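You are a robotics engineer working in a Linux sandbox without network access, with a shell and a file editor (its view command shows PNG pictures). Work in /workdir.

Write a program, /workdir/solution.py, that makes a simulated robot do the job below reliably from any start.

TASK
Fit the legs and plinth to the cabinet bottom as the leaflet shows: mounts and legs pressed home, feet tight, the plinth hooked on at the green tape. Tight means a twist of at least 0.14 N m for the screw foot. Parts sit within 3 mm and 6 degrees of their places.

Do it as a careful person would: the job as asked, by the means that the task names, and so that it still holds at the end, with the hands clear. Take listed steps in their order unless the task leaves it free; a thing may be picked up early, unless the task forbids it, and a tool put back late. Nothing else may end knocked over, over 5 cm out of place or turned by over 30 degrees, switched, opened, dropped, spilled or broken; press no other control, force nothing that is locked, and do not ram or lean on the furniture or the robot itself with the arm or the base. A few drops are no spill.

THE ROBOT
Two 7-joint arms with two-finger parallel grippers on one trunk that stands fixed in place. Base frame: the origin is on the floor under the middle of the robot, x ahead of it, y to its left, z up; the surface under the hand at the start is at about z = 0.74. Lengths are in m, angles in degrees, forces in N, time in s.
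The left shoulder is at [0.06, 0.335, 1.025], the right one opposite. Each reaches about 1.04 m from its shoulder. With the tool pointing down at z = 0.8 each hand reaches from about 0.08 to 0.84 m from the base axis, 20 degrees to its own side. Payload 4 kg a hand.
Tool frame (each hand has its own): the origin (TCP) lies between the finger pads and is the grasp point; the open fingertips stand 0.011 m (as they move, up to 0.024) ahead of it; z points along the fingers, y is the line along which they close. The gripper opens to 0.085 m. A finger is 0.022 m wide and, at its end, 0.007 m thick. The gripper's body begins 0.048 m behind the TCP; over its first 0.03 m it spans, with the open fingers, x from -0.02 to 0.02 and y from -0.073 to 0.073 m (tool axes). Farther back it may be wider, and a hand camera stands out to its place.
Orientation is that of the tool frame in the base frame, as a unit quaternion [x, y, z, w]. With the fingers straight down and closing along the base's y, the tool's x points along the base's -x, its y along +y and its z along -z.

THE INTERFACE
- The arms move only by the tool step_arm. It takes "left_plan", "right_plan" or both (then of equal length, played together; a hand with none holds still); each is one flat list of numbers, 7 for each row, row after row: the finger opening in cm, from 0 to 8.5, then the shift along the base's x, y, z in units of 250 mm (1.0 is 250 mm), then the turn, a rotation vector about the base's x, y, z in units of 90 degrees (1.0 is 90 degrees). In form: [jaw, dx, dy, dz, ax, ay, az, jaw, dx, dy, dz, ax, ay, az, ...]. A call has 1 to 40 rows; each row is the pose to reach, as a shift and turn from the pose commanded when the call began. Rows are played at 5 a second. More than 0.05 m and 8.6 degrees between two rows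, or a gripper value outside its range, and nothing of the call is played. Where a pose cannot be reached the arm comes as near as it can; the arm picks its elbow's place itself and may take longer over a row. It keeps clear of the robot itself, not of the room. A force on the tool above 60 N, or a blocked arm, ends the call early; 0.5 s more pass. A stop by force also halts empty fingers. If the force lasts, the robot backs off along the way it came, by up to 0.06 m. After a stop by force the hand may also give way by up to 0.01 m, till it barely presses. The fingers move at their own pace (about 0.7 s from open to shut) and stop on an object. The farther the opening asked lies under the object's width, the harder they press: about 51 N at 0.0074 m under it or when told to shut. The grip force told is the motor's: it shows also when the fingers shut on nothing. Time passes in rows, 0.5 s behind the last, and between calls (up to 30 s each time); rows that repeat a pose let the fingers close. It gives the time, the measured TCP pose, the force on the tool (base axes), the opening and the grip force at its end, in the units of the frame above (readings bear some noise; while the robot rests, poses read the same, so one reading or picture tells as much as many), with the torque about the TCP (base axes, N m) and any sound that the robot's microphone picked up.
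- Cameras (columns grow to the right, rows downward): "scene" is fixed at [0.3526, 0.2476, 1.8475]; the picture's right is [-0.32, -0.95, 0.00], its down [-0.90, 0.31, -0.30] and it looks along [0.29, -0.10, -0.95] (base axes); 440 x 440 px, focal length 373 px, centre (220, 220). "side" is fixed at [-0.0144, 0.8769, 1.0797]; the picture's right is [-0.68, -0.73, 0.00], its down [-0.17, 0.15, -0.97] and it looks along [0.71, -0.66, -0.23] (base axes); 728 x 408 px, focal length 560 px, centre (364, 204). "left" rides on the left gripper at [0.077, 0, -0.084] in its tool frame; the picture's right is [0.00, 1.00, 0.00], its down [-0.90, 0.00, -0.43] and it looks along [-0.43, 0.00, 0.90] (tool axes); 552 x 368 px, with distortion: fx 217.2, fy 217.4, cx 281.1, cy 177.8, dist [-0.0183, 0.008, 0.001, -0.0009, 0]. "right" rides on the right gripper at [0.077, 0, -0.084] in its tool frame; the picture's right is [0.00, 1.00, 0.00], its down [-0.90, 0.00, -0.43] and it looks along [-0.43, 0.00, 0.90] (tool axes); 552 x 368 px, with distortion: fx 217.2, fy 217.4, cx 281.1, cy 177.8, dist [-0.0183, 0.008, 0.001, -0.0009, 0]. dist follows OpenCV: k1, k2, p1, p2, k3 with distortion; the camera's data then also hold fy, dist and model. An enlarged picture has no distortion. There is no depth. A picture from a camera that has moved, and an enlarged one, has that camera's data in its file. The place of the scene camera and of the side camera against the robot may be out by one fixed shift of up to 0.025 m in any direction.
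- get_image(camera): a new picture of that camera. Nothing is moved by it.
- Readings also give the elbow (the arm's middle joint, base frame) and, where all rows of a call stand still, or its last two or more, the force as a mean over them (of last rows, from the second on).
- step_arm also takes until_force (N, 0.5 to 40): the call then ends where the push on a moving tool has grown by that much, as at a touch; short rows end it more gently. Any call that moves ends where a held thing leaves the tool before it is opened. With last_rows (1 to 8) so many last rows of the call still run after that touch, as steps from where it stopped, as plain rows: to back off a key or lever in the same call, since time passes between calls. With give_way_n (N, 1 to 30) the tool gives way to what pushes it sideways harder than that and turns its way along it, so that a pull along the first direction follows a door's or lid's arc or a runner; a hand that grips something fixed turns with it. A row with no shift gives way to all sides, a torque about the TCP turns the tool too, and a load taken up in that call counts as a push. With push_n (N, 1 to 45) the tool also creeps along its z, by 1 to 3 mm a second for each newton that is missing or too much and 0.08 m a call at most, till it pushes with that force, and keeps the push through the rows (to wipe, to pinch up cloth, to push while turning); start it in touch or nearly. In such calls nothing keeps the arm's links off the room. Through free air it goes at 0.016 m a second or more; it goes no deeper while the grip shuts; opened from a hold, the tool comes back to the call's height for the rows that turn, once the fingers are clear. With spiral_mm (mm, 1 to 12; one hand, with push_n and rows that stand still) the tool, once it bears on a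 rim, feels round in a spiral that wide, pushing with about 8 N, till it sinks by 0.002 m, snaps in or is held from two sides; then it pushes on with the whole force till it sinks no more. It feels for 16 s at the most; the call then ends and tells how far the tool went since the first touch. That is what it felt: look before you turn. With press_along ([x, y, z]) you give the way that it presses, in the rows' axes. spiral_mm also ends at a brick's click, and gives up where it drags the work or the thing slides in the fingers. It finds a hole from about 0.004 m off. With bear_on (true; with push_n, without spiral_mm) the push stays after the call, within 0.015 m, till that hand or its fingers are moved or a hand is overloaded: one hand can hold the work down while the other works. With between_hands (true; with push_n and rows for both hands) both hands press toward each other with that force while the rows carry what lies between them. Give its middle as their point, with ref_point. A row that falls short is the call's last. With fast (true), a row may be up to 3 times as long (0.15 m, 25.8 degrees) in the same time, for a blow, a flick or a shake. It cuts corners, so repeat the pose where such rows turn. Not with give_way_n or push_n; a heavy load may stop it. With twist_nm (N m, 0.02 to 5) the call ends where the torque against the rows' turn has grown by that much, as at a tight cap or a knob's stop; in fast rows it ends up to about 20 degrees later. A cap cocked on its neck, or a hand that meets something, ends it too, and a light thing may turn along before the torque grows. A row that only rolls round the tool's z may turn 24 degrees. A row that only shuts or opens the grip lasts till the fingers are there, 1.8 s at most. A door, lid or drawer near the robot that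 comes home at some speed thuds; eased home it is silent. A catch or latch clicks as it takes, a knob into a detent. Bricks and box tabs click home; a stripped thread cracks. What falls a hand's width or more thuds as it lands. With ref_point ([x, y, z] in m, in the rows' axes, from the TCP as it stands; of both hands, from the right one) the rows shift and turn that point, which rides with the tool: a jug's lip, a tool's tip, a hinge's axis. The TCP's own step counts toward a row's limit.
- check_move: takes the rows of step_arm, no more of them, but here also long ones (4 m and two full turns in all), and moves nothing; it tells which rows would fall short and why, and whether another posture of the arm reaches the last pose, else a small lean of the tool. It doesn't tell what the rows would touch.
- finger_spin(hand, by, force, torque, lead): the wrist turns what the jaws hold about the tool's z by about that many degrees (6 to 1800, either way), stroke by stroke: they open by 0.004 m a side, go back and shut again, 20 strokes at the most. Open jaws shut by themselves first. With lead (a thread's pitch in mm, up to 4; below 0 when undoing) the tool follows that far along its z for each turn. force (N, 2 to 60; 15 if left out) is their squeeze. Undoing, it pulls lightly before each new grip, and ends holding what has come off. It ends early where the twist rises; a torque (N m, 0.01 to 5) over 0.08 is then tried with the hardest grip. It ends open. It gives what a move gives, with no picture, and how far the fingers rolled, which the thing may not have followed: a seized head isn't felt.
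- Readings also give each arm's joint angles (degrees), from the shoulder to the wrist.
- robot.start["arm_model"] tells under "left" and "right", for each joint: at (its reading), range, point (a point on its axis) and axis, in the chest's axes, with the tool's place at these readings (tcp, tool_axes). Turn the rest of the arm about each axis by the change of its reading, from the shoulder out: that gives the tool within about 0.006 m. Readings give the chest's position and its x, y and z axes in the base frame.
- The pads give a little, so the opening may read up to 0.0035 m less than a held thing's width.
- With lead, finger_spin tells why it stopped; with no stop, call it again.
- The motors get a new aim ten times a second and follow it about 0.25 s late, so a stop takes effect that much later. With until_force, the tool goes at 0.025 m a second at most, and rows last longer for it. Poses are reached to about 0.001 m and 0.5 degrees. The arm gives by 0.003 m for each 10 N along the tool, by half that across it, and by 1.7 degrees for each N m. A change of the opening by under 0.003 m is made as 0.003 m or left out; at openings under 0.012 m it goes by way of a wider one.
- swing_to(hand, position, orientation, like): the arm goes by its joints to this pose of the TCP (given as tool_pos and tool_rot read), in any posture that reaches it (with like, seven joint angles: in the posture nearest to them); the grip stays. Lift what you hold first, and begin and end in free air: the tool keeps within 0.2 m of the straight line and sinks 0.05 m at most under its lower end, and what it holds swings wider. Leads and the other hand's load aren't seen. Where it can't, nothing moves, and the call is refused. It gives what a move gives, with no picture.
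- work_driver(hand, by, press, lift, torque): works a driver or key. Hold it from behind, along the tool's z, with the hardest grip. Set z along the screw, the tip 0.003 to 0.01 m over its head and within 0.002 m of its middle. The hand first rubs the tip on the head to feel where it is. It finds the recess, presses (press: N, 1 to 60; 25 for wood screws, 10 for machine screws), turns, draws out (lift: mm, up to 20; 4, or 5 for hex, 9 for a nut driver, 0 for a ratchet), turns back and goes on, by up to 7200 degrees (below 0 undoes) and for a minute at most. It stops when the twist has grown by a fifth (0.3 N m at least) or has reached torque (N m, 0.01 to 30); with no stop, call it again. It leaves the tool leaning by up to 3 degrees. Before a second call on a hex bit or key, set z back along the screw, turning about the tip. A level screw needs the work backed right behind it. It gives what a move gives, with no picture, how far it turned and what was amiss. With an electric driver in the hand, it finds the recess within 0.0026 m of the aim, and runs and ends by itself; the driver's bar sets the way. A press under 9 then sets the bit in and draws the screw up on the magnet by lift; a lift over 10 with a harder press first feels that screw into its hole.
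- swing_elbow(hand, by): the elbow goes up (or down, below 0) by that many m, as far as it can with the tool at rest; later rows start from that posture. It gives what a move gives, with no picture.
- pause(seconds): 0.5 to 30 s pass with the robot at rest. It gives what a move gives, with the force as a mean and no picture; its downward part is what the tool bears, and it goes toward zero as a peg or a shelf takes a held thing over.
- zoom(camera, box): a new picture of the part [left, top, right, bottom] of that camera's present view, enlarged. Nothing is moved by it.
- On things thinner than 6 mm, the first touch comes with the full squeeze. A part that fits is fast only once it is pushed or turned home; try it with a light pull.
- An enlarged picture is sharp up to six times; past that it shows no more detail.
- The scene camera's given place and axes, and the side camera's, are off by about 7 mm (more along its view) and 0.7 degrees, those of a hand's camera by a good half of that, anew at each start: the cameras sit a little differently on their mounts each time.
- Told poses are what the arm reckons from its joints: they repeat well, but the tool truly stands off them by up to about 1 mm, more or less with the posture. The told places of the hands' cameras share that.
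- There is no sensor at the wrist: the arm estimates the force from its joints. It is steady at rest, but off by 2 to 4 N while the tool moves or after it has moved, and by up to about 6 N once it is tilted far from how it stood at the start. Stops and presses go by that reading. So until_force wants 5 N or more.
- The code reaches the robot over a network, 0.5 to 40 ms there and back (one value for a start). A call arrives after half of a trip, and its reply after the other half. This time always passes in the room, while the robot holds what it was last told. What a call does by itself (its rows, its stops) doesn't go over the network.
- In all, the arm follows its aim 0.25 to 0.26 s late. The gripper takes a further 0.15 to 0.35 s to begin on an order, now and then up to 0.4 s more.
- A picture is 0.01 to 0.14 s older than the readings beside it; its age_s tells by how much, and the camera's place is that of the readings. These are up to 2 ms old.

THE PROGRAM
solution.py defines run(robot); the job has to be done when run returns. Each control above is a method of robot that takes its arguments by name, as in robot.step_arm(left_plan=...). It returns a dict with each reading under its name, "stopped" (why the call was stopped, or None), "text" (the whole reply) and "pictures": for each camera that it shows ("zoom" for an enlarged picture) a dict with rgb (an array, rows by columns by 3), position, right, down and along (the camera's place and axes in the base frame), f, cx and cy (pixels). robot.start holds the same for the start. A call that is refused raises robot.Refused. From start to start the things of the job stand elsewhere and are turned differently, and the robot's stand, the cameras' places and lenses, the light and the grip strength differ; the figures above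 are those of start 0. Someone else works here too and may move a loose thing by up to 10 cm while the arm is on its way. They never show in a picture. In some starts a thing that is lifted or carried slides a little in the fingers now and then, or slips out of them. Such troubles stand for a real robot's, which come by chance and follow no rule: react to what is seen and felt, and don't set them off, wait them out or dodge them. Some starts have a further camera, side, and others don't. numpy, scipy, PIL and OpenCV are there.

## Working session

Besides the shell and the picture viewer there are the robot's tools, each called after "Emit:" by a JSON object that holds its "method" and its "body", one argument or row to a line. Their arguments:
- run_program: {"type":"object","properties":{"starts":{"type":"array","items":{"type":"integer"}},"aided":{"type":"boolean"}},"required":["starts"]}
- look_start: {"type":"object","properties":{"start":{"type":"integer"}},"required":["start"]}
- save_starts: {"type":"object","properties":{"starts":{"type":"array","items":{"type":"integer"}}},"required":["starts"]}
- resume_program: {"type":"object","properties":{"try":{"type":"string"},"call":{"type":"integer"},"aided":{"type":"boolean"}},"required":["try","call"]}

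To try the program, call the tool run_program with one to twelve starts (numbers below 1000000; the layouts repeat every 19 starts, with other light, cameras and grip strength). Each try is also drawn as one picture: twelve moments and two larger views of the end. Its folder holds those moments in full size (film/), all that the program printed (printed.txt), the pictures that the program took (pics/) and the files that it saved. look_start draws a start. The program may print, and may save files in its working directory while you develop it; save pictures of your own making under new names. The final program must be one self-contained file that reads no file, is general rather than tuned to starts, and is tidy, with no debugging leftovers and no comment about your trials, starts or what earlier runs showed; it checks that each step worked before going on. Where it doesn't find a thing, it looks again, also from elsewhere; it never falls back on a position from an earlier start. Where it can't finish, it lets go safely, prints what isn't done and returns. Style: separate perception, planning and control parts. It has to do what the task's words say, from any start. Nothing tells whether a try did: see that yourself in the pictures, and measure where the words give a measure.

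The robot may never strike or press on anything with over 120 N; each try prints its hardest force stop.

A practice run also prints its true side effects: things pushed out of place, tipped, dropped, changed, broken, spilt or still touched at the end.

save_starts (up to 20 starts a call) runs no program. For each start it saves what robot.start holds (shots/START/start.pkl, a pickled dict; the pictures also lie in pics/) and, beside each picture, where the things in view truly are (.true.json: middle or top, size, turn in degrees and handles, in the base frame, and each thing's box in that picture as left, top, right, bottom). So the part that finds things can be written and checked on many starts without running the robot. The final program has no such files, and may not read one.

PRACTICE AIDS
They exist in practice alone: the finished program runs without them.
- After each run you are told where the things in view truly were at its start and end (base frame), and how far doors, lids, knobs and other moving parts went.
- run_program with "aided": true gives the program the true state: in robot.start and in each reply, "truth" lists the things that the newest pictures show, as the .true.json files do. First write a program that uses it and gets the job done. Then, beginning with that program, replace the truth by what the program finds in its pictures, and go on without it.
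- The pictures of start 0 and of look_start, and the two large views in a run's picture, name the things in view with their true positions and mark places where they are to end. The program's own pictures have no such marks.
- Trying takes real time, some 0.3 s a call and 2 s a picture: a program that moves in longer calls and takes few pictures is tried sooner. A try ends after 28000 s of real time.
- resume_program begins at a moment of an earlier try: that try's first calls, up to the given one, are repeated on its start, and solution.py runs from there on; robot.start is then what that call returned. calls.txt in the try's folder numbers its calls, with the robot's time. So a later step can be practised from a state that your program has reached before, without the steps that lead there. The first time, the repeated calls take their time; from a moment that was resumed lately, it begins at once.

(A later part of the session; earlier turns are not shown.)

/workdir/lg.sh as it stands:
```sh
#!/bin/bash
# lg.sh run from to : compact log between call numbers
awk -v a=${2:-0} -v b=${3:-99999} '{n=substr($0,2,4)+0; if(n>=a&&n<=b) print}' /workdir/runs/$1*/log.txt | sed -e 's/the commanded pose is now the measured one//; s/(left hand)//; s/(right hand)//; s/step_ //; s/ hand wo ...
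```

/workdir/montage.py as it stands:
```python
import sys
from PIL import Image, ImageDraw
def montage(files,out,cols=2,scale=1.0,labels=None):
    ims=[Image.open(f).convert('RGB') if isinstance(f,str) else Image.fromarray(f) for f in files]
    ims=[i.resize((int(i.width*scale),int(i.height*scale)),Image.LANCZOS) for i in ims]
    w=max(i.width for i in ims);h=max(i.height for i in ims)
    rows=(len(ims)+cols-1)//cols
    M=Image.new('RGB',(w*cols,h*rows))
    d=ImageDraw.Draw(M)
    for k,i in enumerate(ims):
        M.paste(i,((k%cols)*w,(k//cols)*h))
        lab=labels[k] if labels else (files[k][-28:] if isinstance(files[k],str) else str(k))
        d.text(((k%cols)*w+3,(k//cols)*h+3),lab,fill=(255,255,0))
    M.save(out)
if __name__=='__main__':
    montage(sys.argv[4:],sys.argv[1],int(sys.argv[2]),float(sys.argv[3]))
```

Emit:
{"method": "run_program", "body": {
  "starts": [1,2,3,5,6,7,9,13,15,16,17,18],
  "aided": true
}}

```text
start 1: the program ran to its end; ended at 465 s after 339 calls; force stops 0; side effects: none; picture: runs/015_start1/film.png
truly, at the start (base frame, m): cabinet bottom panel middle [0.667, 0.307, 0.749], turned -94.0 degrees; plinth clip middle [0.873, 0.005, 0.747], turned -112.0 degrees; plinth clip middle [0.502, 0.008, 0.747], turned -148.0 degrees; plinth board middle [0.694, -0.117, 0.808], turned -90.0 degrees; leg mount middle [0.51, 0.59, 0.764], turned -90.0 degrees; cabinet leg middle [0.519, 0.804, 0.756], turned 95.0 degrees; screw foot middle [0.501, -0.084, 0.756], turned -15.0 degrees; leg mount middle [0.596, 0.59, 0.764], turned -90.0 degrees; cabinet leg middle [0.622, 0.677, 0.756], turned -57.0 degrees; screw foot middle [0.592, -0.043, 0.756], turned 76.0 degrees; leg mount middle [0.682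, 0.59, 0.764], turned -90.0 degrees; cabinet leg middle [0.619, 0.785, 0.756], turned 113.0 degrees; screw foot middle [0.694, 0.009, 0.756], turned -95.0 degrees; leg mount middle [0.9, 0.671, 0.76], turned -125.0 degrees; cabinet leg middle [0.741, 0.699, 0.756], turned -158.0 degrees; screw foot middle [0.703, -0.214, 0.756], turned -100.0 degrees
truly, at the end (base frame, m): cabinet bottom panel middle [0.667, 0.307, 0.749], turned -94.0 degrees; plinth clip middle [0.873, 0.005, 0.747], turned -112.0 degrees; plinth clip middle [0.502, 0.008, 0.747], turned -148.0 degrees; plinth board middle [0.694, -0.117, 0.808], turned -90.0 degrees; leg mount middle [0.51, 0.59, 0.764], turned -90.0 degrees; cabinet leg middle [0.519, 0.804, 0.756], turned 95.0 degrees; screw foot middle [0.501, -0.084, 0.756], turned -15.0 degrees; leg mount middle [0.596, 0.59, 0.764], turned -90.0 degrees; cabinet leg middle [0.622, 0.677, 0.756], turned -57.0 degrees; screw foot middle [0.592, -0.043, 0.756], turned 76.0 degrees; leg mount middle [0.682, 0.59, 0.764], turned -90.0 degrees; cabinet leg middle [0.619, 0.785, 0.756], turned 113.0 degrees; screw foot middle [0.694, 0.009, 0.756], turned -95.0 degrees; leg mount middle [0.9, 0.671, 0.76], turned -125.0 degrees; cabinet leg middle [0.741, 0.699, 0.756], turned -158.0 degrees; screw foot middle [0.703, -0.214, 0.756], turned -100.0 degrees
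[53] Trouble: the right hand finds no way.
[109] Trouble: the right hand finds no way.
[165] Trouble: the right hand finds no way.
[221] Trouble: the right hand finds no way.
[277] Trouble: the right hand finds no way.
[333] Trouble: the right hand finds no way.
[335] Not done: mount at the far hole at the tape; mount at the far hole away from the tape; mount at the near hole at the tape; mount at the near hole away from the tape; leg at the far hole at the tape; leg at the far hole away from the tape; leg at the near hole at the tape; leg at the near hole away from the tape; clip at the far hole at the tape; clip at the near hole at the tape; foot at the far hole at the tape; foot at the far hole away from the tape; foot at the near hole at the tape; foot at the near hole away from the tape; plinth

start 2: the program ran to its end; ended at 1541 s after 989 calls; force stops 0; side effects: none; picture: runs/015_start2/film.png
truly, at the start (base frame, m): cabinet bottom panel middle [0.652, 0.27, 0.749], turned -92.0 degrees; plinth clip middle [0.505, -0.099, 0.747], turned -176.0 degrees; plinth clip middle [0.652, -0.087, 0.747], turned 5.0 degrees; plinth board middle [0.71, -0.225, 0.808], turned -91.0 degrees; leg mount middle [0.51, 0.54, 0.764], turned -90.0 degrees; cabinet leg middle [0.507, 0.625, 0.756], turned -171.0 degrees; screw foot middle [0.451, 0.027, 0.756], turned 21.0 degrees; leg mount middle [0.596, 0.54, 0.764], turned -90.0 degrees; cabinet leg middle [0.55, 0.721, 0.756], turned -23.0 degrees; screw foot middle [0.547, -0.018, 0.756], turned -123.0 degrees; leg mount middle [0.682, 0.54, 0.764], turned -90.0 degrees; cabinet leg middle [0.675, 0.63, 0.8], turned 174.0 degrees; screw foot middle [0.693, -0.007, 0.756], turned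 -95.0 degrees; leg mount middle [0.796, 0.586, 0.76], turned -80.0 degrees; cabinet leg middle [0.75, 0.687, 0.756], turned -14.0 degrees; screw foot middle [0.738, -0.153, 0.756], turned 2.0 degrees
truly, at the end (base frame, m): cabinet bottom panel middle [0.647, 0.272, 0.749], turned -94.0 degrees; plinth clip middle [0.722, 0.103, 0.793], turned -86.0 degrees; plinth clip middle [0.555, 0.114, 0.793], turned -75.0 degrees; plinth board middle [0.71, -0.225, 0.808], turned -91.0 degrees; leg mount middle [0.742, 0.422, 0.766], turned -140.0 degrees; cabinet leg middle [0.572, 0.433, 0.823], turned 72.0 degrees; screw foot middle [0.451, 0.027, 0.756], turned 21.0 degrees; leg mount middle [0.722, 0.112, 0.766], turned 11.0 degrees; cabinet leg middle [0.552, 0.123, 0.823], turned 40.0 degrees; screw foot middle [0.742, 0.422, 0.88], turned -70.0 degrees; leg mount middle [0.552, 0.123, 0.766], turned -106.0 degrees; cabinet leg middle [0.722, 0.112, 0.823], turned 138.0 degrees; screw foot middle [0.722, 0.112, 0.88], turned -78.0 degrees; leg mount middle [0.572, 0.433, 0.766], turned 122.0 degrees; cabinet leg middle [0.742, 0.422, 0.823], turned 101.0 degrees; screw foot middle [0.552, 0.123, 0.88], turned 178.0 degrees
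[372] Trouble: the right hand did not arrive: out of reach.
[422] Trouble: the left hand did not arrive: out of reach.
[456] Trouble: the left hand did not arrive: out of reach.
[490] Trouble: the left hand did not arrive: out of reach.
[525] Trouble: the left hand did not arrive: out of reach.
[794] Trouble: the foot is not where it was.
[809] Trouble: the foot is not where it was.
[908] Trouble: the foot is not where it was.
[923] Trouble: the foot is not where it was.
[938] Trouble: the foot is not where it was.
[953] Trouble: the foot is not where it was.
[968] Trouble: the foot is not where it was.
[983] Trouble: the foot is not where it was.
[985] Not done: foot at the near hole away from the tape; plinth

start 3: the program ran to its end; ended at 1482 s after 864 calls; force stops 0; side effects: none; picture: runs/015_start3/film.png
truly, at the start (base frame, m): cabinet bottom panel middle [0.648, 0.162, 0.749], turned -86.0 degrees; plinth clip middle [0.487, -0.202, 0.747], turned -17.0 degrees; plinth clip middle [0.889, -0.134, 0.747], turned -155.0 degrees; plinth board middle [0.689, -0.284, 0.808], turned -88.0 degrees; leg mount middle [0.51, 0.44, 0.764], turned -90.0 degrees; cabinet leg middle [0.569, 0.532, 0.756], turned 21.0 degrees; screw foot middle [0.506, -0.12, 0.756], turned -85.0 degrees; leg mount middle [0.596, 0.44, 0.764], turned -90.0 degrees; cabinet leg middle [0.533, 0.633, 0.756], turned 33.0 degrees; screw foot middle [0.672, -0.185, 0.756], turned -83.0 degrees; leg mount middle [0.73, 0.485, 0.76], turned -17.0 degrees; cabinet leg middle [0.711, 0.589, 0.756], turned -109.0 degrees; screw foot middle [0.771, -0.147, 0.756], turned 18.0 degrees; leg mount middle [0.876, 0.47, 0.76], turned 177.0 degrees; cabinet leg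 middle [0.824, 0.633, 0.756], turned 78.0 degrees; screw foot middle [0.592, -0.384, 0.756], turned -176.0 degrees
truly, at the end (base frame, m): cabinet bottom panel middle [0.648, 0.161, 0.749], turned -85.0 degrees; plinth clip middle [0.748, 0.004, 0.793], turned -83.0 degrees; plinth clip middle [0.578, -0.011, 0.793], turned -82.0 degrees; plinth board middle [0.666, -0.037, 0.82], turned -85.0 degrees; leg mount middle [0.72, 0.323, 0.766], turned -85.0 degrees; cabinet leg middle [0.72, 0.323, 0.823], turned 104.0 degrees; screw foot middle [0.72, 0.323, 0.88], turned -36.0 degrees; leg mount middle [0.747, 0.014, 0.766], turned -115.0 degrees; cabinet leg middle [0.747, 0.014, 0.823], turned 61.0 degrees; screw foot middle [0.747, 0.014, 0.88], turned -27.0 degrees; leg mount middle [0.55, 0.308, 0.766], turned -158.0 degrees; cabinet leg middle [0.577, -0.001, 0.823], turned 50.0 degrees; screw foot middle [0.55, 0.308, 0.88], turned 23.0 degrees; leg mount middle [0.577, -0.001, 0.766], turned 32.0 degrees; cabinet leg middle [0.55, 0.308, 0.823], turned 68.0 degrees; screw foot middle [0.577, -0.001, 0.88], turned 144.0 degrees
[77] Trouble: something is in the fingers' way.
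[96] Trouble: the mount slipped out of the fingers.
[239] Trouble: the leg slipped out of the fingers.

start 5: the program ran to its end; ended at 1544 s after 929 calls; force stops 0; side effects: none; picture: runs/015_start5/film.png
truly, at the start (base frame, m): cabinet bottom panel middle [0.654, 0.118, 0.749], turned -91.0 degrees; plinth clip middle [0.496, -0.326, 0.747], turned 5.0 degrees; plinth clip middle [0.791, -0.267, 0.747], turned 7.0 degrees; plinth board middle [0.681, -0.334, 0.808], turned -93.0 degrees; leg mount middle [0.49, 0.392, 0.764], turned -91.0 degrees; cabinet leg middle [0.523, 0.529, 0.756], turned 34.0 degrees; screw foot middle [0.56, -0.204, 0.756], turned -83.0 degrees; leg mount middle [0.576, 0.391, 0.764], turned -91.0 degrees; cabinet leg middle [0.691, 0.473, 0.756], turned 178.0 degrees; screw foot middle [0.696, -0.444, 0.756], turned -119.0 degrees; leg mount middle [0.662, 0.389, 0.764], turned -91.0 degrees; cabinet leg middle [0.666, 0.62, 0.756], turned 88.0 degrees; screw foot middle [0.669, -0.159, 0.756], turned -17.0 degrees; leg mount middle [0.826, 0.424, 0.76], turned 85.0 degrees; cabinet leg middle [0.925, 0.448, 0.756], turned 67.0 degrees; screw foot middle [0.768, -0.186, 0.756], turned -64.0 degrees
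truly, at the end (base frame, m): cabinet bottom panel middle [0.656, 0.116, 0.749], turned -90.0 degrees; plinth clip middle [0.739, -0.049, 0.793], turned -91.0 degrees; plinth clip middle [0.569, -0.047, 0.793], turned -91.0 degrees; plinth board middle [0.654, -0.082, 0.82], turned -91.0 degrees; leg mount middle [0.572, 0.272, 0.766], turned -105.0 degrees; cabinet leg middle [0.739, -0.039, 0.823], turned 89.0 degrees; screw foot middle [0.742, 0.271, 0.88], turned -39.0 degrees; leg mount middle [0.742, 0.271, 0.766], turned 28.0 degrees; cabinet leg middle [0.569, -0.038, 0.823], turned 59.0 degrees; screw foot middle [0.569, -0.038, 0.88], turned 44.0 degrees; leg mount middle [0.569, -0.038, 0.766], turned -107.0 degrees; cabinet leg middle [0.742, 0.271, 0.823], turned 119.0 degrees; screw foot middle [0.739, -0.039, 0.88], turned 3.0 degrees; leg mount middle [0.739, -0.039, 0.766], turned 55.0 degrees; cabinet leg middle [0.572, 0.272, 0.823], turned -122.0 degrees; screw foot middle [0.572, 0.272, 0.88], turned -60.0 degrees
[437] Trouble: the left hand did not arrive: out of reach.

start 6: the program ran to its end; ended at 1456 s after 868 calls; force stops 0; side effects: none; picture: runs/015_start6/film.png
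truly, at the start (base frame, m): cabinet bottom panel middle [0.636, 0.247, 0.749], turned -88.0 degrees; plinth clip middle [0.665, -0.298, 0.747], turned 179.0 degrees; plinth clip middle [0.675, -0.114, 0.747], turned -5.0 degrees; plinth board middle [0.664, -0.196, 0.808], turned -91.0 degrees; leg mount middle [0.542, 0.537, 0.764], turned -90.0 degrees; cabinet leg middle [0.48, 0.644, 0.756], turned -107.0 degrees; screw foot middle [0.496, -0.11, 0.756], turned 43.0 degrees; leg mount middle [0.628, 0.537, 0.764], turned -90.0 degrees; cabinet leg middle [0.548, 0.681, 0.756], turned -89.0 degrees; screw foot middle [0.584, -0.04, 0.756], turned -97.0 degrees; leg mount middle [0.714, 0.537, 0.764], turned -90.0 degrees; cabinet leg middle [0.623, 0.694, 0.756], turned -50.0 degrees; screw foot middle [0.701, -0.038, 0.756], turned -93.0 degrees; leg mount middle [0.8, 0.536, 0.764], turned -90.0 degrees; cabinet leg middle [0.832, 0.735, 0.756], turned -164.0 degrees; screw foot middle [0.817, -0.051, 0.756], turned -120.0 degrees
truly, at the end (base frame, m): cabinet bottom panel middle [0.638, 0.248, 0.749], turned -88.0 degrees; plinth clip middle [0.558, 0.08, 0.793], turned -87.0 degrees; plinth clip middle [0.728, 0.085, 0.793], turned -87.0 degrees; plinth board middle [0.645, 0.048, 0.82], turned -88.0 degrees; leg mount middle [0.718, 0.405, 0.766], turned -88.0 degrees; cabinet leg middle [0.727, 0.096, 0.823], turned 92.0 degrees; screw foot middle [0.718, 0.405, 0.88], turned 90.0 degrees; leg mount middle [0.727, 0.096, 0.766], turned -103.0 degrees; cabinet leg middle [0.557, 0.09, 0.823], turned 47.0 degrees; screw foot middle [0.557, 0.09, 0.88], turned -111.0 degrees; leg mount middle [0.557, 0.09, 0.766], turned -30.0 degrees; cabinet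 leg middle [0.718, 0.405, 0.823], turned 105.0 degrees; screw foot middle [0.727, 0.096, 0.88], turned -76.0 degrees; leg mount middle [0.548, 0.4, 0.766], turned 166.0 degrees; cabinet leg middle [0.548, 0.4, 0.823], turned 61.0 degrees; screw foot middle [0.548, 0.4, 0.88], turned 152.0 degrees
[199] Trouble: the leg slipped out of the fingers.
[226] Trouble: the leg is not on its place.

start 7: the program ran to its end; ended at 590 s after 440 calls; force stops 0; side effects: none; picture: runs/015_start7/film.png
truly, at the start (base frame, m): cabinet bottom panel middle [0.657, 0.163, 0.749], turned -88.0 degrees; plinth clip middle [0.612, -0.211, 0.747], turned 60.0 degrees; plinth clip middle [0.565, -0.122, 0.747], turned 33.0 degrees; plinth board middle [0.675, -0.289, 0.808], turned -92.0 degrees; leg mount middle [0.508, 0.432, 0.764], turned -90.0 degrees; cabinet leg middle [0.576, 0.629, 0.756], turned -129.0 degrees; screw foot middle [0.48, -0.16, 0.756], turned -97.0 degrees; leg mount middle [0.594, 0.432, 0.764], turned -90.0 degrees; cabinet leg middle [0.548, 0.499, 0.8], turned -98.0 degrees; screw foot middle [0.852, -0.167, 0.756], turned 23.0 degrees; leg mount middle [0.685, 0.484, 0.76], turned 122.0 degrees; cabinet leg middle [0.677, 0.602, 0.756], turned -76.0 degrees; screw foot middle [0.713, -0.14, 0.756], turned -102.0 degrees; leg mount middle [0.871, 0.43, 0.76], turned 1.0 degrees; cabinet leg middle [0.844, 0.556, 0.756], turned -130.0 degrees; screw foot middle [0.613, -0.395, 0.756], turned 105.0 degrees
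truly, at the end (base frame, m): cabinet bottom panel middle [0.656, 0.16, 0.749], turned -88.0 degrees; plinth clip middle [0.612, -0.211, 0.747], turned 60.0 degrees; plinth clip middle [0.565, -0.122, 0.747], turned 33.0 degrees; plinth board middle [0.675, -0.289, 0.808], turned -92.0 degrees; leg mount middle [0.576, 0.002, 0.766], turned -164.0 degrees; cabinet leg middle [0.735, 0.318, 0.823], turned 106.0 degrees; screw foot middle [0.48, -0.16, 0.756], turned -97.0 degrees; leg mount middle [0.735, 0.318, 0.766], turned -32.0 degrees; cabinet leg middle [0.548, 0.499, 0.8], turned -98.0 degrees; screw foot middle [0.852, -0.167, 0.756], turned 23.0 degrees; leg mount middle [0.746, 0.008, 0.766], turned 5.0 degrees; cabinet leg middle [0.746, 0.008, 0.823], turned 106.0 degrees; screw foot middle [0.713, -0.14, 0.756], turned -102.0 degrees; leg mount middle [0.566, 0.312, 0.766], turned -116.0 degrees; cabinet leg middle [0.576, 0.002, 0.823], turned 60.0 degrees; screw foot middle [0.613, -0.395, 0.756], turned 105.0 degrees
[186] Trouble: the leg is not where it was.
[199] Trouble: the leg is not where it was.
[247] Trouble: the leg is not where it was.
[260] Trouble: the leg is not where it was.
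[308] Trouble: the leg is not where it was.
[321] Trouble: the leg is not where it was.
[370] Trouble: the leg is not where it was.
[383] Trouble: the leg is not where it was.
[396] Trouble: the leg is not where it was.
[409] Trouble: the leg is not where it was.
[422] Trouble: the leg is not where it was.
[435] Trouble: the leg is not where it was.
[437] Not done: leg at the near hole away from the tape; clip at the far hole at the tape; clip at the near hole at the tape; foot at the far hole at the tape; foot at the far hole away from the tape; foot at the near hole at the tape; foot at the near hole away from the tape; plinth

start 9: the program ran to its end; ended at 677 s after 505 calls; force stops 0; side effects: none; picture: runs/015_start9/film.png
truly, at the start (base frame, m): cabinet bottom panel middle [0.671, 0.173, 0.749], turned -91.0 degrees; plinth clip middle [0.483, -0.034, 0.747], turned -90.0 degrees; plinth clip middle [0.716, -0.217, 0.747], turned 35.0 degrees; plinth board middle [0.642, -0.338, 0.808], turned -113.0 degrees; leg mount middle [0.51, 0.44, 0.764], turned -90.0 degrees; cabinet leg middle [0.491, 0.559, 0.756], turned 63.0 degrees; screw foot middle [0.596, -0.115, 0.756], turned 91.0 degrees; leg mount middle [0.596, 0.44, 0.764], turned -90.0 degrees; cabinet leg middle [0.55, 0.616, 0.756], turned -96.0 degrees; screw foot middle [0.495, -0.133, 0.756], turned 58.0 degrees; leg mount middle [0.682, 0.44, 0.764], turned -90.0 degrees; cabinet leg middle [0.763, 0.645, 0.756], turned -145.0 degrees; screw foot middle [0.697, -0.123, 0.756], turned -69.0 degrees; leg mount middle [0.768, 0.44, 0.764], turned -90.0 degrees; cabinet leg middle [0.686, 0.515, 0.756], turned 10.0 degrees; screw foot middle [0.873, -0.128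, 0.756], turned -137.0 degrees
truly, at the end (base frame, m): cabinet bottom panel middle [0.67, 0.175, 0.749], turned -91.0 degrees; plinth clip middle [0.483, -0.034, 0.747], turned -90.0 degrees; plinth clip middle [0.716, -0.217, 0.747], turned 35.0 degrees; plinth board middle [0.642, -0.338, 0.808], turned -113.0 degrees; leg mount middle [0.584, 0.021, 0.766], turned -151.0 degrees; cabinet leg middle [0.494, 0.557, 0.756], turned -27.0 degrees; screw foot middle [0.596, -0.115, 0.756], turned 91.0 degrees; leg mount middle [0.754, 0.019, 0.766], turned -121.0 degrees; cabinet leg middle [0.754, 0.019, 0.823], turned -161.0 degrees; screw foot middle [0.495, -0.133, 0.756], turned 58.0 degrees; leg mount middle [0.757, 0.329, 0.766], turned -90.0 degrees; cabinet leg middle [0.584, 0.021, 0.823], turned 58.0 degrees; screw foot middle [0.697, -0.123, 0.756], turned -69.0 degrees; leg mount middle [0.587, 0.331, 0.766], turned 176.0 degrees; cabinet leg middle [0.757, 0.329, 0.823], turned 95.0 degrees; screw foot middle [0.873, -0.128, 0.756], turned -137.0 degrees
[252] Trouble: the left hand finds no way.
[270] Trouble: the left hand finds no way.
[339] Trouble: the left hand finds no way.
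[357] Trouble: the left hand finds no way.
[410] Trouble: the left hand finds no way.
[428] Trouble: the left hand finds no way.
[446] Trouble: the left hand finds no way.
[464] Trouble: the left hand finds no way.
[482] Trouble: the left hand finds no way.
[500] Trouble: the left hand finds no way.
[502] Not done: leg at the near hole away from the tape; clip at the far hole at the tape; clip at the near hole at the tape; foot at the far hole at the tape; foot at the far hole away from the tape; foot at the near hole at the tape; foot at the near hole away from the tape; plinth

start 13: the program ran to its end; ended at 1621 s after 1013 calls; force stops 0; side effects: none; picture: runs/015_start13/film.png
truly, at the start (base frame, m): cabinet bottom panel middle [0.607, 0.256, 0.749], turned -88.0 degrees; plinth clip middle [0.609, -0.271, 0.747], turned 11.0 degrees; plinth clip middle [0.688, -0.115, 0.747], turned -142.0 degrees; plinth board middle [0.617, -0.185, 0.808], turned -90.0 degrees; leg mount middle [0.452, 0.544, 0.76], turned -161.0 degrees; cabinet leg middle [0.533, 0.719, 0.756], turned 87.0 degrees; screw foot middle [0.475, -0.047, 0.756], turned 133.0 degrees; leg mount middle [0.597, 0.527, 0.764], turned -91.0 degrees; cabinet leg middle [0.621, 0.723, 0.756], turned 64.0 degrees; screw foot middle [0.571, -0.013, 0.756], turned 90.0 degrees; leg mount middle [0.683, 0.525, 0.764], turned -91.0 degrees; cabinet leg middle [0.62, 0.608, 0.756], turned -10.0 degrees; screw foot middle [0.683, -0.031, 0.756], turned -94.0 degrees; leg mount middle [0.831, 0.627, 0.76], turned 125.0 degrees; cabinet leg middle [0.738, 0.68, 0.756], turned 83.0 degrees; screw foot middle [0.876, -0.039, 0.756], turned -33.0 degrees
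truly, at the end (base frame, m): cabinet bottom panel middle [0.607, 0.256, 0.749], turned -89.0 degrees; plinth clip middle [0.526, 0.09, 0.793], turned -89.0 degrees; plinth clip middle [0.696, 0.093, 0.793], turned -89.0 degrees; plinth board middle [0.613, 0.057, 0.82], turned -88.0 degrees; leg mount middle [0.696, 0.103, 0.766], turned -146.0 degrees; cabinet leg middle [0.688, 0.413, 0.823], turned 122.0 degrees; screw foot middle [0.518, 0.409, 0.88], turned 138.0 degrees; leg mount middle [0.526, 0.099, 0.766], turned -165.0 degrees; cabinet leg middle [0.526, 0.099, 0.823], turned 41.0 degrees; screw foot middle [0.688, 0.413, 0.88], turned -13.0 degrees; leg mount middle [0.688, 0.413, 0.766], turned -13.0 degrees; cabinet leg middle [0.696, 0.103, 0.823], turned 82.0 degrees; screw foot middle [0.696, 0.103, 0.88], turned -77.0 degrees; leg mount middle [0.518, 0.409, 0.766], turned 7.0 degrees; cabinet leg middle [0.518, 0.409, 0.823], turned 50.0 degrees; screw foot middle [0.526, 0.099, 0.88], turned 40.0 degrees
[406] Trouble: the left hand finds no way.
[424] Trouble: the left hand finds no way.
[452] Trouble: the right hand finds no way.
[472] Trouble: the left hand finds no way.
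[748] Trouble: the right hand finds no way.
[804] Trouble: the right hand finds no way.

start 15: the program ran to its end; ended at 700 s after 483 calls; force stops 0; side effects: none; picture: runs/015_start15/film.png
truly, at the start (base frame, m): cabinet bottom panel middle [0.598, 0.103, 0.749], turned -88.0 degrees; plinth clip middle [0.615, -0.256, 0.747], turned 16.0 degrees; plinth clip middle [0.483, -0.383, 0.747], turned -85.0 degrees; plinth board middle [0.669, -0.328, 0.808], turned -94.0 degrees; leg mount middle [0.495, 0.391, 0.764], turned -91.0 degrees; cabinet leg middle [0.537, 0.559, 0.756], turned 34.0 degrees; screw foot middle [0.487, -0.277, 0.756], turned -105.0 degrees; leg mount middle [0.581, 0.39, 0.764], turned -91.0 degrees; cabinet leg middle [0.583, 0.47, 0.756], turned -177.0 degrees; screw foot middle [0.462, -0.193, 0.756], turned 178.0 degrees; leg mount middle [0.667, 0.389, 0.764], turned -91.0 degrees; cabinet leg middle [0.714, 0.483, 0.756], turned 113.0 degrees; screw foot middle [0.614, -0.175, 0.756], turned -168.0 degrees; leg mount middle [0.846, 0.39, 0.76], turned -65.0 degrees; cabinet leg middle [0.903, 0.5, 0.756], turned -147.0 degrees; screw foot middle [0.754, -0.228, 0.756], turned 14.0 degrees
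truly, at the end (base frame, m): cabinet bottom panel middle [0.599, 0.103, 0.749], turned -88.0 degrees; plinth clip middle [0.615, -0.256, 0.747], turned 16.0 degrees; plinth clip middle [0.483, -0.383, 0.747], turned -85.0 degrees; plinth board middle [0.669, -0.328, 0.808], turned -94.0 degrees; leg mount middle [0.52, -0.055, 0.766], turned -104.0 degrees; cabinet leg middle [0.537, 0.559, 0.756], turned 34.0 degrees; screw foot middle [0.487, -0.277, 0.756], turned -105.0 degrees; leg mount middle [0.69, -0.049, 0.766], turned 16.0 degrees; cabinet leg middle [0.678, 0.261, 0.823], turned 92.0 degrees; screw foot middle [0.462, -0.193, 0.756], turned 178.0 degrees; leg mount middle [0.678, 0.261, 0.766], turned -72.0 degrees; cabinet leg middle [0.69, -0.049, 0.823], turned 92.0 degrees; screw foot middle [0.614, -0.175, 0.756], turned -168.0 degrees; leg mount middle [0.508, 0.255, 0.766], turned 177.0 degrees; cabinet leg middle [0.52, -0.055, 0.823], turned 45.0 degrees; screw foot middle [0.754, -0.228, 0.756], turned 14.0 degrees
[226] Trouble: the left hand finds no way.
[246] Trouble: the left hand finds no way.
[301] Trouble: the left hand finds no way.
[321] Trouble: the left hand finds no way.
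[377] Trouble: the left hand finds no way.
[397] Trouble: the left hand finds no way.
[417] Trouble: the left hand finds no way.
[437] Trouble: the left hand finds no way.
[457] Trouble: the left hand finds no way.
[477] Trouble: the left hand finds no way.
[479] Not done: leg at the near hole away from the tape; clip at the far hole at the tape; clip at the near hole at the tape; foot at the far hole at the tape; foot at the far hole away from the tape; foot at the near hole at the tape; foot at the near hole away from the tape; plinth

start 16: the program ran to its end; ended at 1536 s after 862 calls; force stops 0; side effects: none; picture: runs/015_start16/film.png
truly, at the start (base frame, m): cabinet bottom panel middle [0.64, 0.148, 0.749], turned -91.0 degrees; plinth clip middle [0.612, -0.213, 0.747], turned 171.0 degrees; plinth clip middle [0.691, -0.211, 0.747], turned 2.0 degrees; plinth board middle [0.58, -0.286, 0.808], turned -83.0 degrees; leg mount middle [0.476, 0.473, 0.76], turned -92.0 degrees; cabinet leg middle [0.519, 0.558, 0.756], turned 140.0 degrees; screw foot middle [0.509, -0.129, 0.756], turned -125.0 degrees; leg mount middle [0.584, 0.43, 0.764], turned -88.0 degrees; cabinet leg middle [0.62, 0.587, 0.756], turned -119.0 degrees; screw foot middle [0.603, -0.14, 0.756], turned -98.0 degrees; leg mount middle [0.67, 0.433, 0.764], turned -88.0 degrees; cabinet leg middle [0.745, 0.623, 0.756], turned 8.0 degrees; screw foot middle [0.769, -0.153, 0.756], turned 90.0 degrees; leg mount middle [0.907, 0.403, 0.76], turned -54.0 degrees; cabinet leg middle [0.914, 0.604, 0.756], turned -86.0 degrees; screw foot middle [0.783, -0.26, 0.756], turned 168.0 degrees
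truly, at the end (base frame, m): cabinet bottom panel middle [0.642, 0.151, 0.749], turned -91.0 degrees; plinth clip middle [0.725, -0.015, 0.793], turned -91.0 degrees; plinth clip middle [0.555, -0.012, 0.793], turned -89.0 degrees; plinth board middle [0.639, -0.048, 0.82], turned -91.0 degrees; leg mount middle [0.725, -0.005, 0.766], turned 140.0 degrees; cabinet leg middle [0.725, -0.005, 0.823], turned 83.0 degrees; screw foot middle [0.729, 0.305, 0.88], turned -80.0 degrees; leg mount middle [0.555, -0.002, 0.766], turned -166.0 degrees; cabinet leg middle [0.729, 0.305, 0.823], turned 104.0 degrees; screw foot middle [0.555, -0.002, 0.88], turned 145.0 degrees; leg mount middle [0.729, 0.305, 0.766], turned -179.0 degrees; cabinet leg middle [0.555, -0.002, 0.823], turned 33.0 degrees; screw foot middle [0.725, -0.005, 0.88], turned 105.0 degrees; leg mount middle [0.559, 0.308, 0.766], turned -175.0 degrees; cabinet leg middle [0.559, 0.308, 0.823], turned 28.0 degrees; screw foot middle [0.559, 0.308, 0.88], turned -40.0 degrees
[161] Trouble: something is in the fingers' way.
[210] Trouble: the leg is not where it was.

start 17: the program ran to its end; ended at 849 s after 519 calls; force stops 0; side effects: none; picture: runs/015_start17/film.png
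truly, at the start (base frame, m): cabinet bottom panel middle [0.636, 0.111, 0.749], turned -89.0 degrees; plinth clip middle [0.505, -0.234, 0.747], turned 44.0 degrees; plinth clip middle [0.698, -0.419, 0.747], turned -82.0 degrees; plinth board middle [0.685, -0.33, 0.808], turned -85.0 degrees; leg mount middle [0.503, 0.434, 0.76], turned 162.0 degrees; cabinet leg middle [0.589, 0.627, 0.756], turned 80.0 degrees; screw foot middle [0.907, -0.218, 0.756], turned -164.0 degrees; leg mount middle [0.593, 0.382, 0.764], turned -90.0 degrees; cabinet leg middle [0.636, 0.481, 0.756], turned 114.0 degrees; screw foot middle [0.597, -0.181, 0.756], turned 1.0 degrees; leg mount middle [0.679, 0.382, 0.764], turned -90.0 degrees; cabinet leg middle [0.709, 0.47, 0.756], turned 141.0 degrees; screw foot middle [0.676, -0.185, 0.756], turned -91.0 degrees; leg mount middle [0.831, 0.407, 0.76], turned -51.0 degrees; cabinet leg middle [0.915, 0.406, 0.756], turned -45.0 degrees; screw foot middle [0.756, -0.158, 0.756], turned 8.0 degrees
truly, at the end (base frame, m): cabinet bottom panel middle [0.637, 0.116, 0.749], turned -89.0 degrees; plinth clip middle [0.505, -0.234, 0.747], turned 44.0 degrees; plinth clip middle [0.698, -0.419, 0.747], turned -82.0 degrees; plinth board middle [0.685, -0.33, 0.808], turned -85.0 degrees; leg mount middle [0.726, -0.037, 0.766], turned 50.0 degrees; cabinet leg middle [0.556, -0.041, 0.823], turned 76.0 degrees; screw foot middle [0.907, -0.218, 0.756], turned -164.0 degrees; leg mount middle [0.718, 0.273, 0.766], turned -179.0 degrees; cabinet leg middle [0.726, -0.037, 0.823], turned 92.0 degrees; screw foot middle [0.597, -0.181, 0.756], turned 1.0 degrees; leg mount middle [0.556, -0.041, 0.766], turned -90.0 degrees;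 cabinet leg middle [0.718, 0.273, 0.823], turned 91.0 degrees; screw foot middle [0.676, -0.185, 0.756], turned -91.0 degrees; leg mount middle [0.548, 0.269, 0.766], turned -155.0 degrees; cabinet leg middle [0.569, 0.112, 0.774], turned -45.0 degrees; screw foot middle [0.756, -0.158, 0.756], turned 8.0 degrees
[303] Trouble: the leg is not where it was.
[328] Trouble: the leg is not where it was.
[388] Trouble: the leg is not where it was.
[413] Trouble: the leg is not where it was.
[438] Trouble: the leg is not where it was.
[463] Trouble: the leg is not where it was.
[488] Trouble: the leg is not where it was.
[513] Trouble: the leg is not where it was.
[515] Not done: leg at the near hole away from the tape; clip at the far hole at the tape; clip at the near hole at the tape; foot at the far hole at the tape; foot at the far hole away from the tape; foot at the near hole at the tape; foot at the near hole away from the tape; plinth

start 18: the program ran to its end; ended at 1134 s after 741 calls; force stops 0; side effects: none; picture: runs/015_start18/film.png
truly, at the start (base frame, m): cabinet bottom panel middle [0.637, 0.167, 0.749], turned -92.0 degrees; plinth clip middle [0.447, 0.121, 0.747], turned 97.0 degrees; plinth clip middle [0.59, -0.2, 0.747], turned 3.0 degrees; plinth board middle [0.596, -0.274, 0.808], turned -92.0 degrees; leg mount middle [0.508, 0.448, 0.764], turned -92.0 degrees; cabinet leg middle [0.51, 0.588, 0.756], turned 105.0 degrees; screw foot middle [0.53, -0.116, 0.756], turned -60.0 degrees; leg mount middle [0.594, 0.445, 0.764], turned -92.0 degrees; cabinet leg middle [0.595, 0.605, 0.756], turned 82.0 degrees; screw foot middle [0.624, -0.384, 0.756], turned 74.0 degrees; leg mount middle [0.68, 0.443,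 0.764], turned -92.0 degrees; cabinet leg middle [0.652, 0.556, 0.8], turned -91.0 degrees; screw foot middle [0.67, -0.118, 0.756], turned 24.0 degrees; leg mount middle [0.957, 0.378, 0.76], turned 47.0 degrees; cabinet leg middle [0.788, 0.568, 0.756], turned 154.0 degrees; screw foot middle [0.775, -0.201, 0.756], turned 170.0 degrees
truly, at the end (base frame, m): cabinet bottom panel middle [0.623, 0.16, 0.749], turned -96.0 degrees; plinth clip middle [0.447, 0.121, 0.747], turned 97.0 degrees; plinth clip middle [0.59, -0.2, 0.747], turned 3.0 degrees; plinth board middle [0.596, -0.274, 0.808], turned -92.0 degrees; leg mount middle [0.725, 0.304, 0.766], turned -84.0 degrees; cabinet leg middle [0.691, -0.004, 0.823], turned 84.0 degrees; screw foot middle [0.53, -0.116, 0.756], turned -60.0 degrees; leg mount middle [0.691, -0.004, 0.766], turned -128.0 degrees; cabinet leg middle [0.725, 0.304, 0.823], turned 90.0 degrees; screw foot middle [0.624, -0.384, 0.756], turned 74.0 degrees; leg mount middle [0.522, 0.015, 0.766], turned -37.0 degrees; cabinet leg middle [0.522, 0.015, 0.823], turned 140.0 degrees; screw foot middle [0.67, -0.118, 0.756], turned 24.0 degrees; leg mount middle [0.556, 0.323, 0.766], turned -64.0 degrees; cabinet leg middle [0.788, 0.568, 0.756], turned 154.0 degrees; screw foot middle [0.775, -0.201, 0.756], turned 170.0 degrees
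[233] Trouble: the leg is not where it was.
[291] Trouble: the leg is not where it was.
[353] Trouble: the leg is not where it was.
[376] Trouble: the leg is not where it was.
[455] Trouble: the leg is not where it was.
[478] Trouble: the leg is not where it was.
[501] Trouble: the leg is not where it was.
[559] Trouble: the leg is not where it was.
[620] Trouble: the leg is not where it was.
[643] Trouble: the leg is not where it was.
[666] Trouble: the leg is not where it was.
[689] Trouble: the leg is not where it was.
[712] Trouble: the leg is not where it was.
[735] Trouble: the leg is not where it was.
[737] Not done: leg at the near hole away from the tape; clip at the far hole at the tape; clip at the near hole at the tape; foot at the far hole at the tape; foot at the far hole away from the tape; foot at the near hole at the tape; foot at the near hole away from the tape; plinth
```

```bash
cd /workdir; for s in 2 7 16 17 18; do echo S$s; grep -a -h 'refind.*None' runs/015_start$s/log.txt | cut -c1-40 | tr '\n' ' '; echo; done; python3 montage.py view/a.jpg 3 1 runs/015_start2/v0794_refind.jpg runs/015_start7/v0186_refind.jpg runs/015_start16/v0210_refind.jpg runs/015_start17/v0303_refind.jpg runs/015_start18/v0233_refind.jpg runs/015_start18/v0735_refind.jpg
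```

```text
S2
[ 794 1221.6]  refind foot None [ 809 1241.7]  refind foot None [ 908 1434.8]  refind foot None [ 923 1453.8]  refind foot None [ 938 1473.0]  refind foot None [ 953 1491.5]  refind foot None [ 968 1510.4]  refind foot None [ 983 1530.0]  refind foot None 
S7
[ 186  264.6]  refind leg None [ 199  280.3]  refind leg None [ 247  345.1]  refind leg None [ 260  360.6]  refind leg None [ 308  430.0]  refind leg None [ 321  444.6]  refind leg None [ 370  514.0]  refind leg None [ 383  527.5]  refind leg None [ 396  541.8]  refind leg None [ 409  555.9]  refind leg None [ 422  569.4]  refind leg None [ 435  583.4]  refind leg None 
S16
[ 210  361.1]  refind leg None 
S17
[ 303  499.8]  refind leg None [ 328  538.9]  refind leg None [ 388  631.6]  refind leg None [ 413  671.7]  refind leg None [ 438  712.5]  refind leg None [ 463  752.5]  refind leg None [ 488  794.1]  refind leg None [ 513  837.4]  refind leg None 
S18
[ 233  395.6]  refind leg None [ 291  480.0]  refind leg None [ 353  576.7]  refind leg None [ 376  607.9]  refind leg None [ 455  730.1]  refind leg None [ 478  761.8]  refind leg None [ 501  793.2]  refind leg None [ 559  875.9]  refind leg None [ 620  964.2]  refind leg None [ 643  995.9]  refind leg None [ 666 1028.9]  refind leg None [ 689 1061.3]  refind leg None [ 712 1092.3]  refind leg None [ 735 1125.3]  refind leg None 
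```

View /workdir/view/a.jpg

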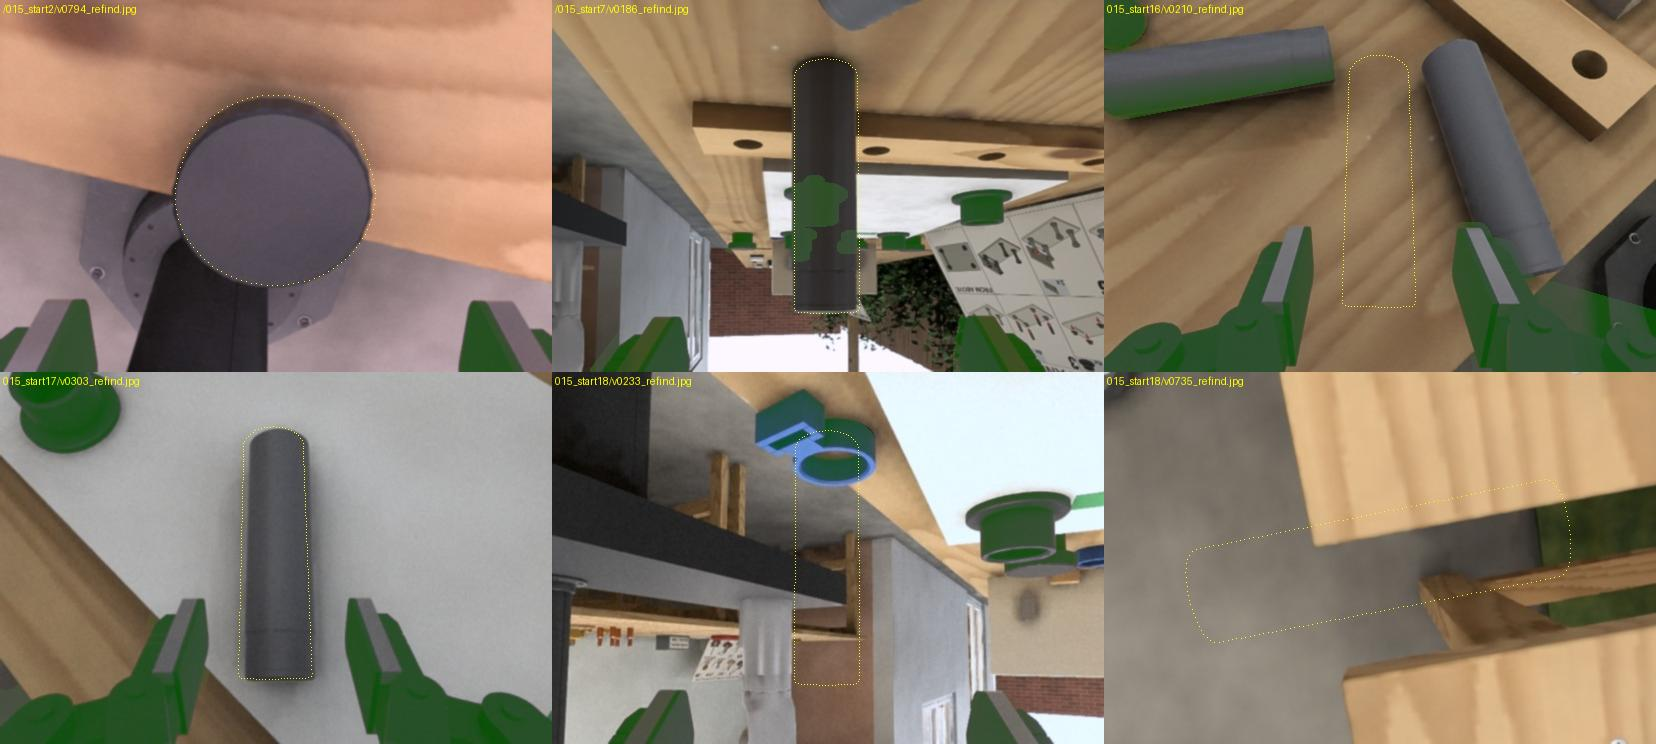

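```bash
cd /workdir; W=200 ./lg.sh 015_start18 0 300 | grep -v -e seam -e ' sight' -e 'swing' | cut -c1-200 | head -70; ls runs/015_start18/v*survey* | head -3;  python3 montage.py view/a.jpg 2 1 $(ls runs/015_start18/v*survey* | sed -n '2p;8p')
```

```text
[ 12 14.4] survey panel err [-11.1 14.5 0. ] yaw -2.03/-2.0 loose p f m m m f m f f missing [0, 4, 2, 0, 0] signs 6 rack True
[ 28 48.2] calib 4 [-1.7 -0.1 -1.3] [ 0.4 -1.9 0.2] panel err [ 0.7 -0.6 -1.7] yaw -1.88/-2.0
[ 31 51.5] calib 4 [-1.3 1. -2.7] [ 0.8 -2.1 -1.2] 2 panel err [ 0.5 -0.5 -0.1] yaw -1.75/-2.0
[ 50 82.6] calib 4 [ 1.6 -0.8 -1.6] [-2.8 -3.6 -2.1] panel err [-1.8 1.6 1.6] yaw -1.25/-2.0
[ 54 90.2] calib 4 [ 1.7 -1.5 -0.3] [-2.9 -4.2 -0.8] 2 panel err [-1.3 1.7 0.2] yaw -1.40/-2.0
[ 55 90.2] check: right(row 25: joint 6, 7 at its end ; short by 0.036 m an
[ 64 98.8] calib 1 [ 9.4 -6.7 28.9] [ 2.1 0.9 -4.4] panel err [-0.4 0.6 0.1] yaw -1.58/-2.0
[ 64 98.8] === mount 1 attempt 0
[ 69 98.8] survey panel err [-0.5 0.5 0.1] yaw -1.60/-2.0 loose p m m f m m f f f l missing [0, 3, 2, 0, 0] signs 7 rack True
[ 74 122.4] search ['clip err [-0.1 -0.6 -0.2] tilt 0.0/0 yaw 9.8/3.0']
[ 78 125.7] search ['leg err [ -199.9 -1063.6 -44.1] tilt 90.0/0 yaw 1.1/-91.0']
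[ 82 130.7] search []
[ 86 136.3] search []
[ 90 140.4] search []
[ 94 146.2] search ['leg err [ 27.4 -1064. -44.2] tilt 90.0/0 yaw -0.2/-91.0']
[ 102 158.1] search ['clip err [-2.3 -1.5 -0.1] tilt 0.0/0 yaw 93.6/97.0']
[ 106 163.8] search []
[ 110 168.8] search ['leg err [-0. -0.9 0. ] tilt 90.0/90 yaw 82.0/82.0']
[ 110 168.8] plan mount [594. 447.5 759.6] L cost 0.7 lean 15 w 0.041 final True cpu 0.3
[ 114 174.2] refind mount sup 1.25 moved [ 0.7 -2.3 3.7] err [ 0.7 0.1 -0.7] tilt 0.0/0 yaw -23.0/-92.0
[ 122 186.2] held mount shift [ 0.2 -0.8 -1.2] turn [-0. 0. -0.] err [-0.5 -0.8 0.2] tilt 0.1/0 yaw -169.4/-123.0 | before err [-0.8 -1.5 -1. ] tilt 0.1/0 yaw -160.6/-123.0
[ 126 192.8] l {'push_n': 45} [714. 11.8 788. ] F [-20.1, 12.1, 45.9] M [0.19, 0.7, 0.07] w 0.0403 | | heard: snap
[ 130 198.5] === mount 3 attempt 0
[ 138 204.8] survey panel err [-1.1 0.2 0.1] yaw -1.49/-2.0 loose p f m m f f m f l c l l c l missing [0, 0, 0, 0, 0] signs 7 rack True
[ 138 204.8] plan mount [507.8 449.7 759.5] L cost 0.5 lean 0 w 0.041 final True cpu 0.2
[ 142 227.2] refind mount sup 1.25 moved [ 0.7 -1.8 4.9] err [ 0.6 -0.1 0.5] tilt 0.0/0 yaw 180.0/-92.0
[ 149 237.0] held mount shift [ 0.9 -0.3 -0.8] turn [-0. -0. 0.] err [ 1. -0.7 1. ] tilt 0.3/0 yaw 148.1/-80.0 | before err [ 0.1 -1.2 0.2] tilt 0.3/0 yaw 149.4/-80.0
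[ 152 241.0] l {'until_force': 7} [726.4 319. 789. ] F [0.3, 0.4, 1.8] M [-0.06, 0.02, 0.07] w 0.0403 | in row 5 : the force on the tool changed by as much as was asked; the commanded pose now lies on
[ 153 243.9] l {'push_n': 45} [727.4 318.9 786. ] F [-19.6, 0.5, 44.9] M [0.17, 0.45, 0.29] w 0.0403 | | heard: snap
[ 157 249.4] === mount 0 attempt 0
[ 165 255.5] survey panel err [-1. 0.2 0.1] yaw -1.50/-2.0 loose p f f m m f f l c l l c l missing [0, 0, 0, 0, 0] signs 7 rack True
[ 165 255.5] plan mount [680. 444.6 759.5] L cost 0.5 lean 0 w 0.041 final True cpu 0.3
[ 170 279.9] refind mount sup 1.25 moved [ 0.7 -2. 4.9] err [ 0.7 -0.4 0.4] tilt 0.0/0 yaw -178.6/-92.0
[ 178 293.5] held mount shift [ 0.5 0.4 -0.8] turn [ 0. -0. -0.] err [ 0.7 -0.3 1.8] tilt 0.2/0 yaw -9.6/-33.0 | before err [ 0.1 -0.4 1. ] tilt 0.1/0 yaw -8.0/-33.0
[ 182 300.0] l {'push_n': 45} [549.2 13.9 787.9] F [-14.7, 9.9, 44.6] M [0.3, 0.41, 0.02] w 0.0403 | | heard: snap
[ 186 305.3] === mount 2 attempt 0
[ 194 313.0] survey panel err [-1. 0.2 0.1] yaw -1.48/-2.0 loose p f f m f f l c l l c l missing [0, 0, 0, 0, 0] signs 5 rack True
[ 194 313.0] plan mount [954.2 378. 759.7] L cost 2.2 lean 45 w 0.041 final True cpu 0.2
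[ 199 340.4] refind mount sup 0.90 moved [11.8 -4.9 -1.6] err [ 9. -4.9 -1.9] tilt 0.0/0 yaw 1.8/47.0
[ 199 340.4] plan mount [966. 373.1 758.1] L cost 4.1 lean 45 w 0.041 final True cpu 0.4
[ 203 343.8] refind mount sup 0.84 moved [-0.8 -0.2 0.1] err [ 8.2 -5. -1.8] tilt 0.0/0 yaw 18.2/47.0
[ 211 355.9] held mount shift [ 6.3 -0.3 -10. ] turn [ 0. -0. -0.] err [2.3 0.6 0. ] tilt 0.4/0 yaw -95.0/-59.0 | before err [-5.8 -7.5 -2.7] tilt 0.4/0 yaw -96.7/-59.0
[ 214 359.1] l {'until_force': 7} [559.1 324.2 799.5] F [1.0, -1.4, 1.5] M [0.26, 0.17, -0.09] w 0.0409 | in row 5 : the force on the tool changed by as much as was asked; the commanded pose now lies 
[ 215 362.8] l {'push_n': 10, 'spiral_mm': 3} [560.6 326.2 788.7] F [0.2, -0.2, 0.8] M [0.12, 0.16, -0.11] w 0.0409 | in row 5 : it sank and bears again, or is held from two sides; | the left tool wen
[ 216 365.7] l {'push_n': 45} [560.2 326.4 787.2] F [-13.6, 1.2, 44.9] M [0.23, 0.13, 0.05] w 0.0409 | | heard: snap
[ 220 371.1] === leg 1 attempt 0
[ 228 376.8] survey panel err [-0.8 0.2 0.1] yaw -6.24/-6.0 loose p f f f f l c l l c l missing [0, 0, 0, 0, 0] signs 5 rack True
[ 233 395.6] refind leg None
[ 233 395.6] !! Trouble: the leg is not where it was.
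[ 235 399.9] === leg 1 attempt 1
[ 243 405.0] survey panel err [-0.8 0.2 0.1] yaw -6.24/-6.0 loose p f f f f c l l c l missing [0, 1, 0, 0, 0] signs 5 rack True
[ 248 419.9] search []
[ 252 422.7] search []
[ 256 427.6] search []
[ 260 434.0] search []
[ 264 438.1] search []
[ 268 443.9] search []
[ 276 456.1] search []
[ 280 463.0] search []
[ 284 468.0] search ['leg err [ 0.4 -1. -0.1] tilt 90.0/90 yaw 104.3/105.0']
[ 291 480.0] refind leg None
[ 291 480.0] !! Trouble: the leg is not where it was.
[ 293 483.4] === leg 1 attempt 2
runs/015_start18/v0012_survey.jpg
runs/015_start18/v0069_survey.jpg
runs/015_start18/v0138_survey.jpg
```

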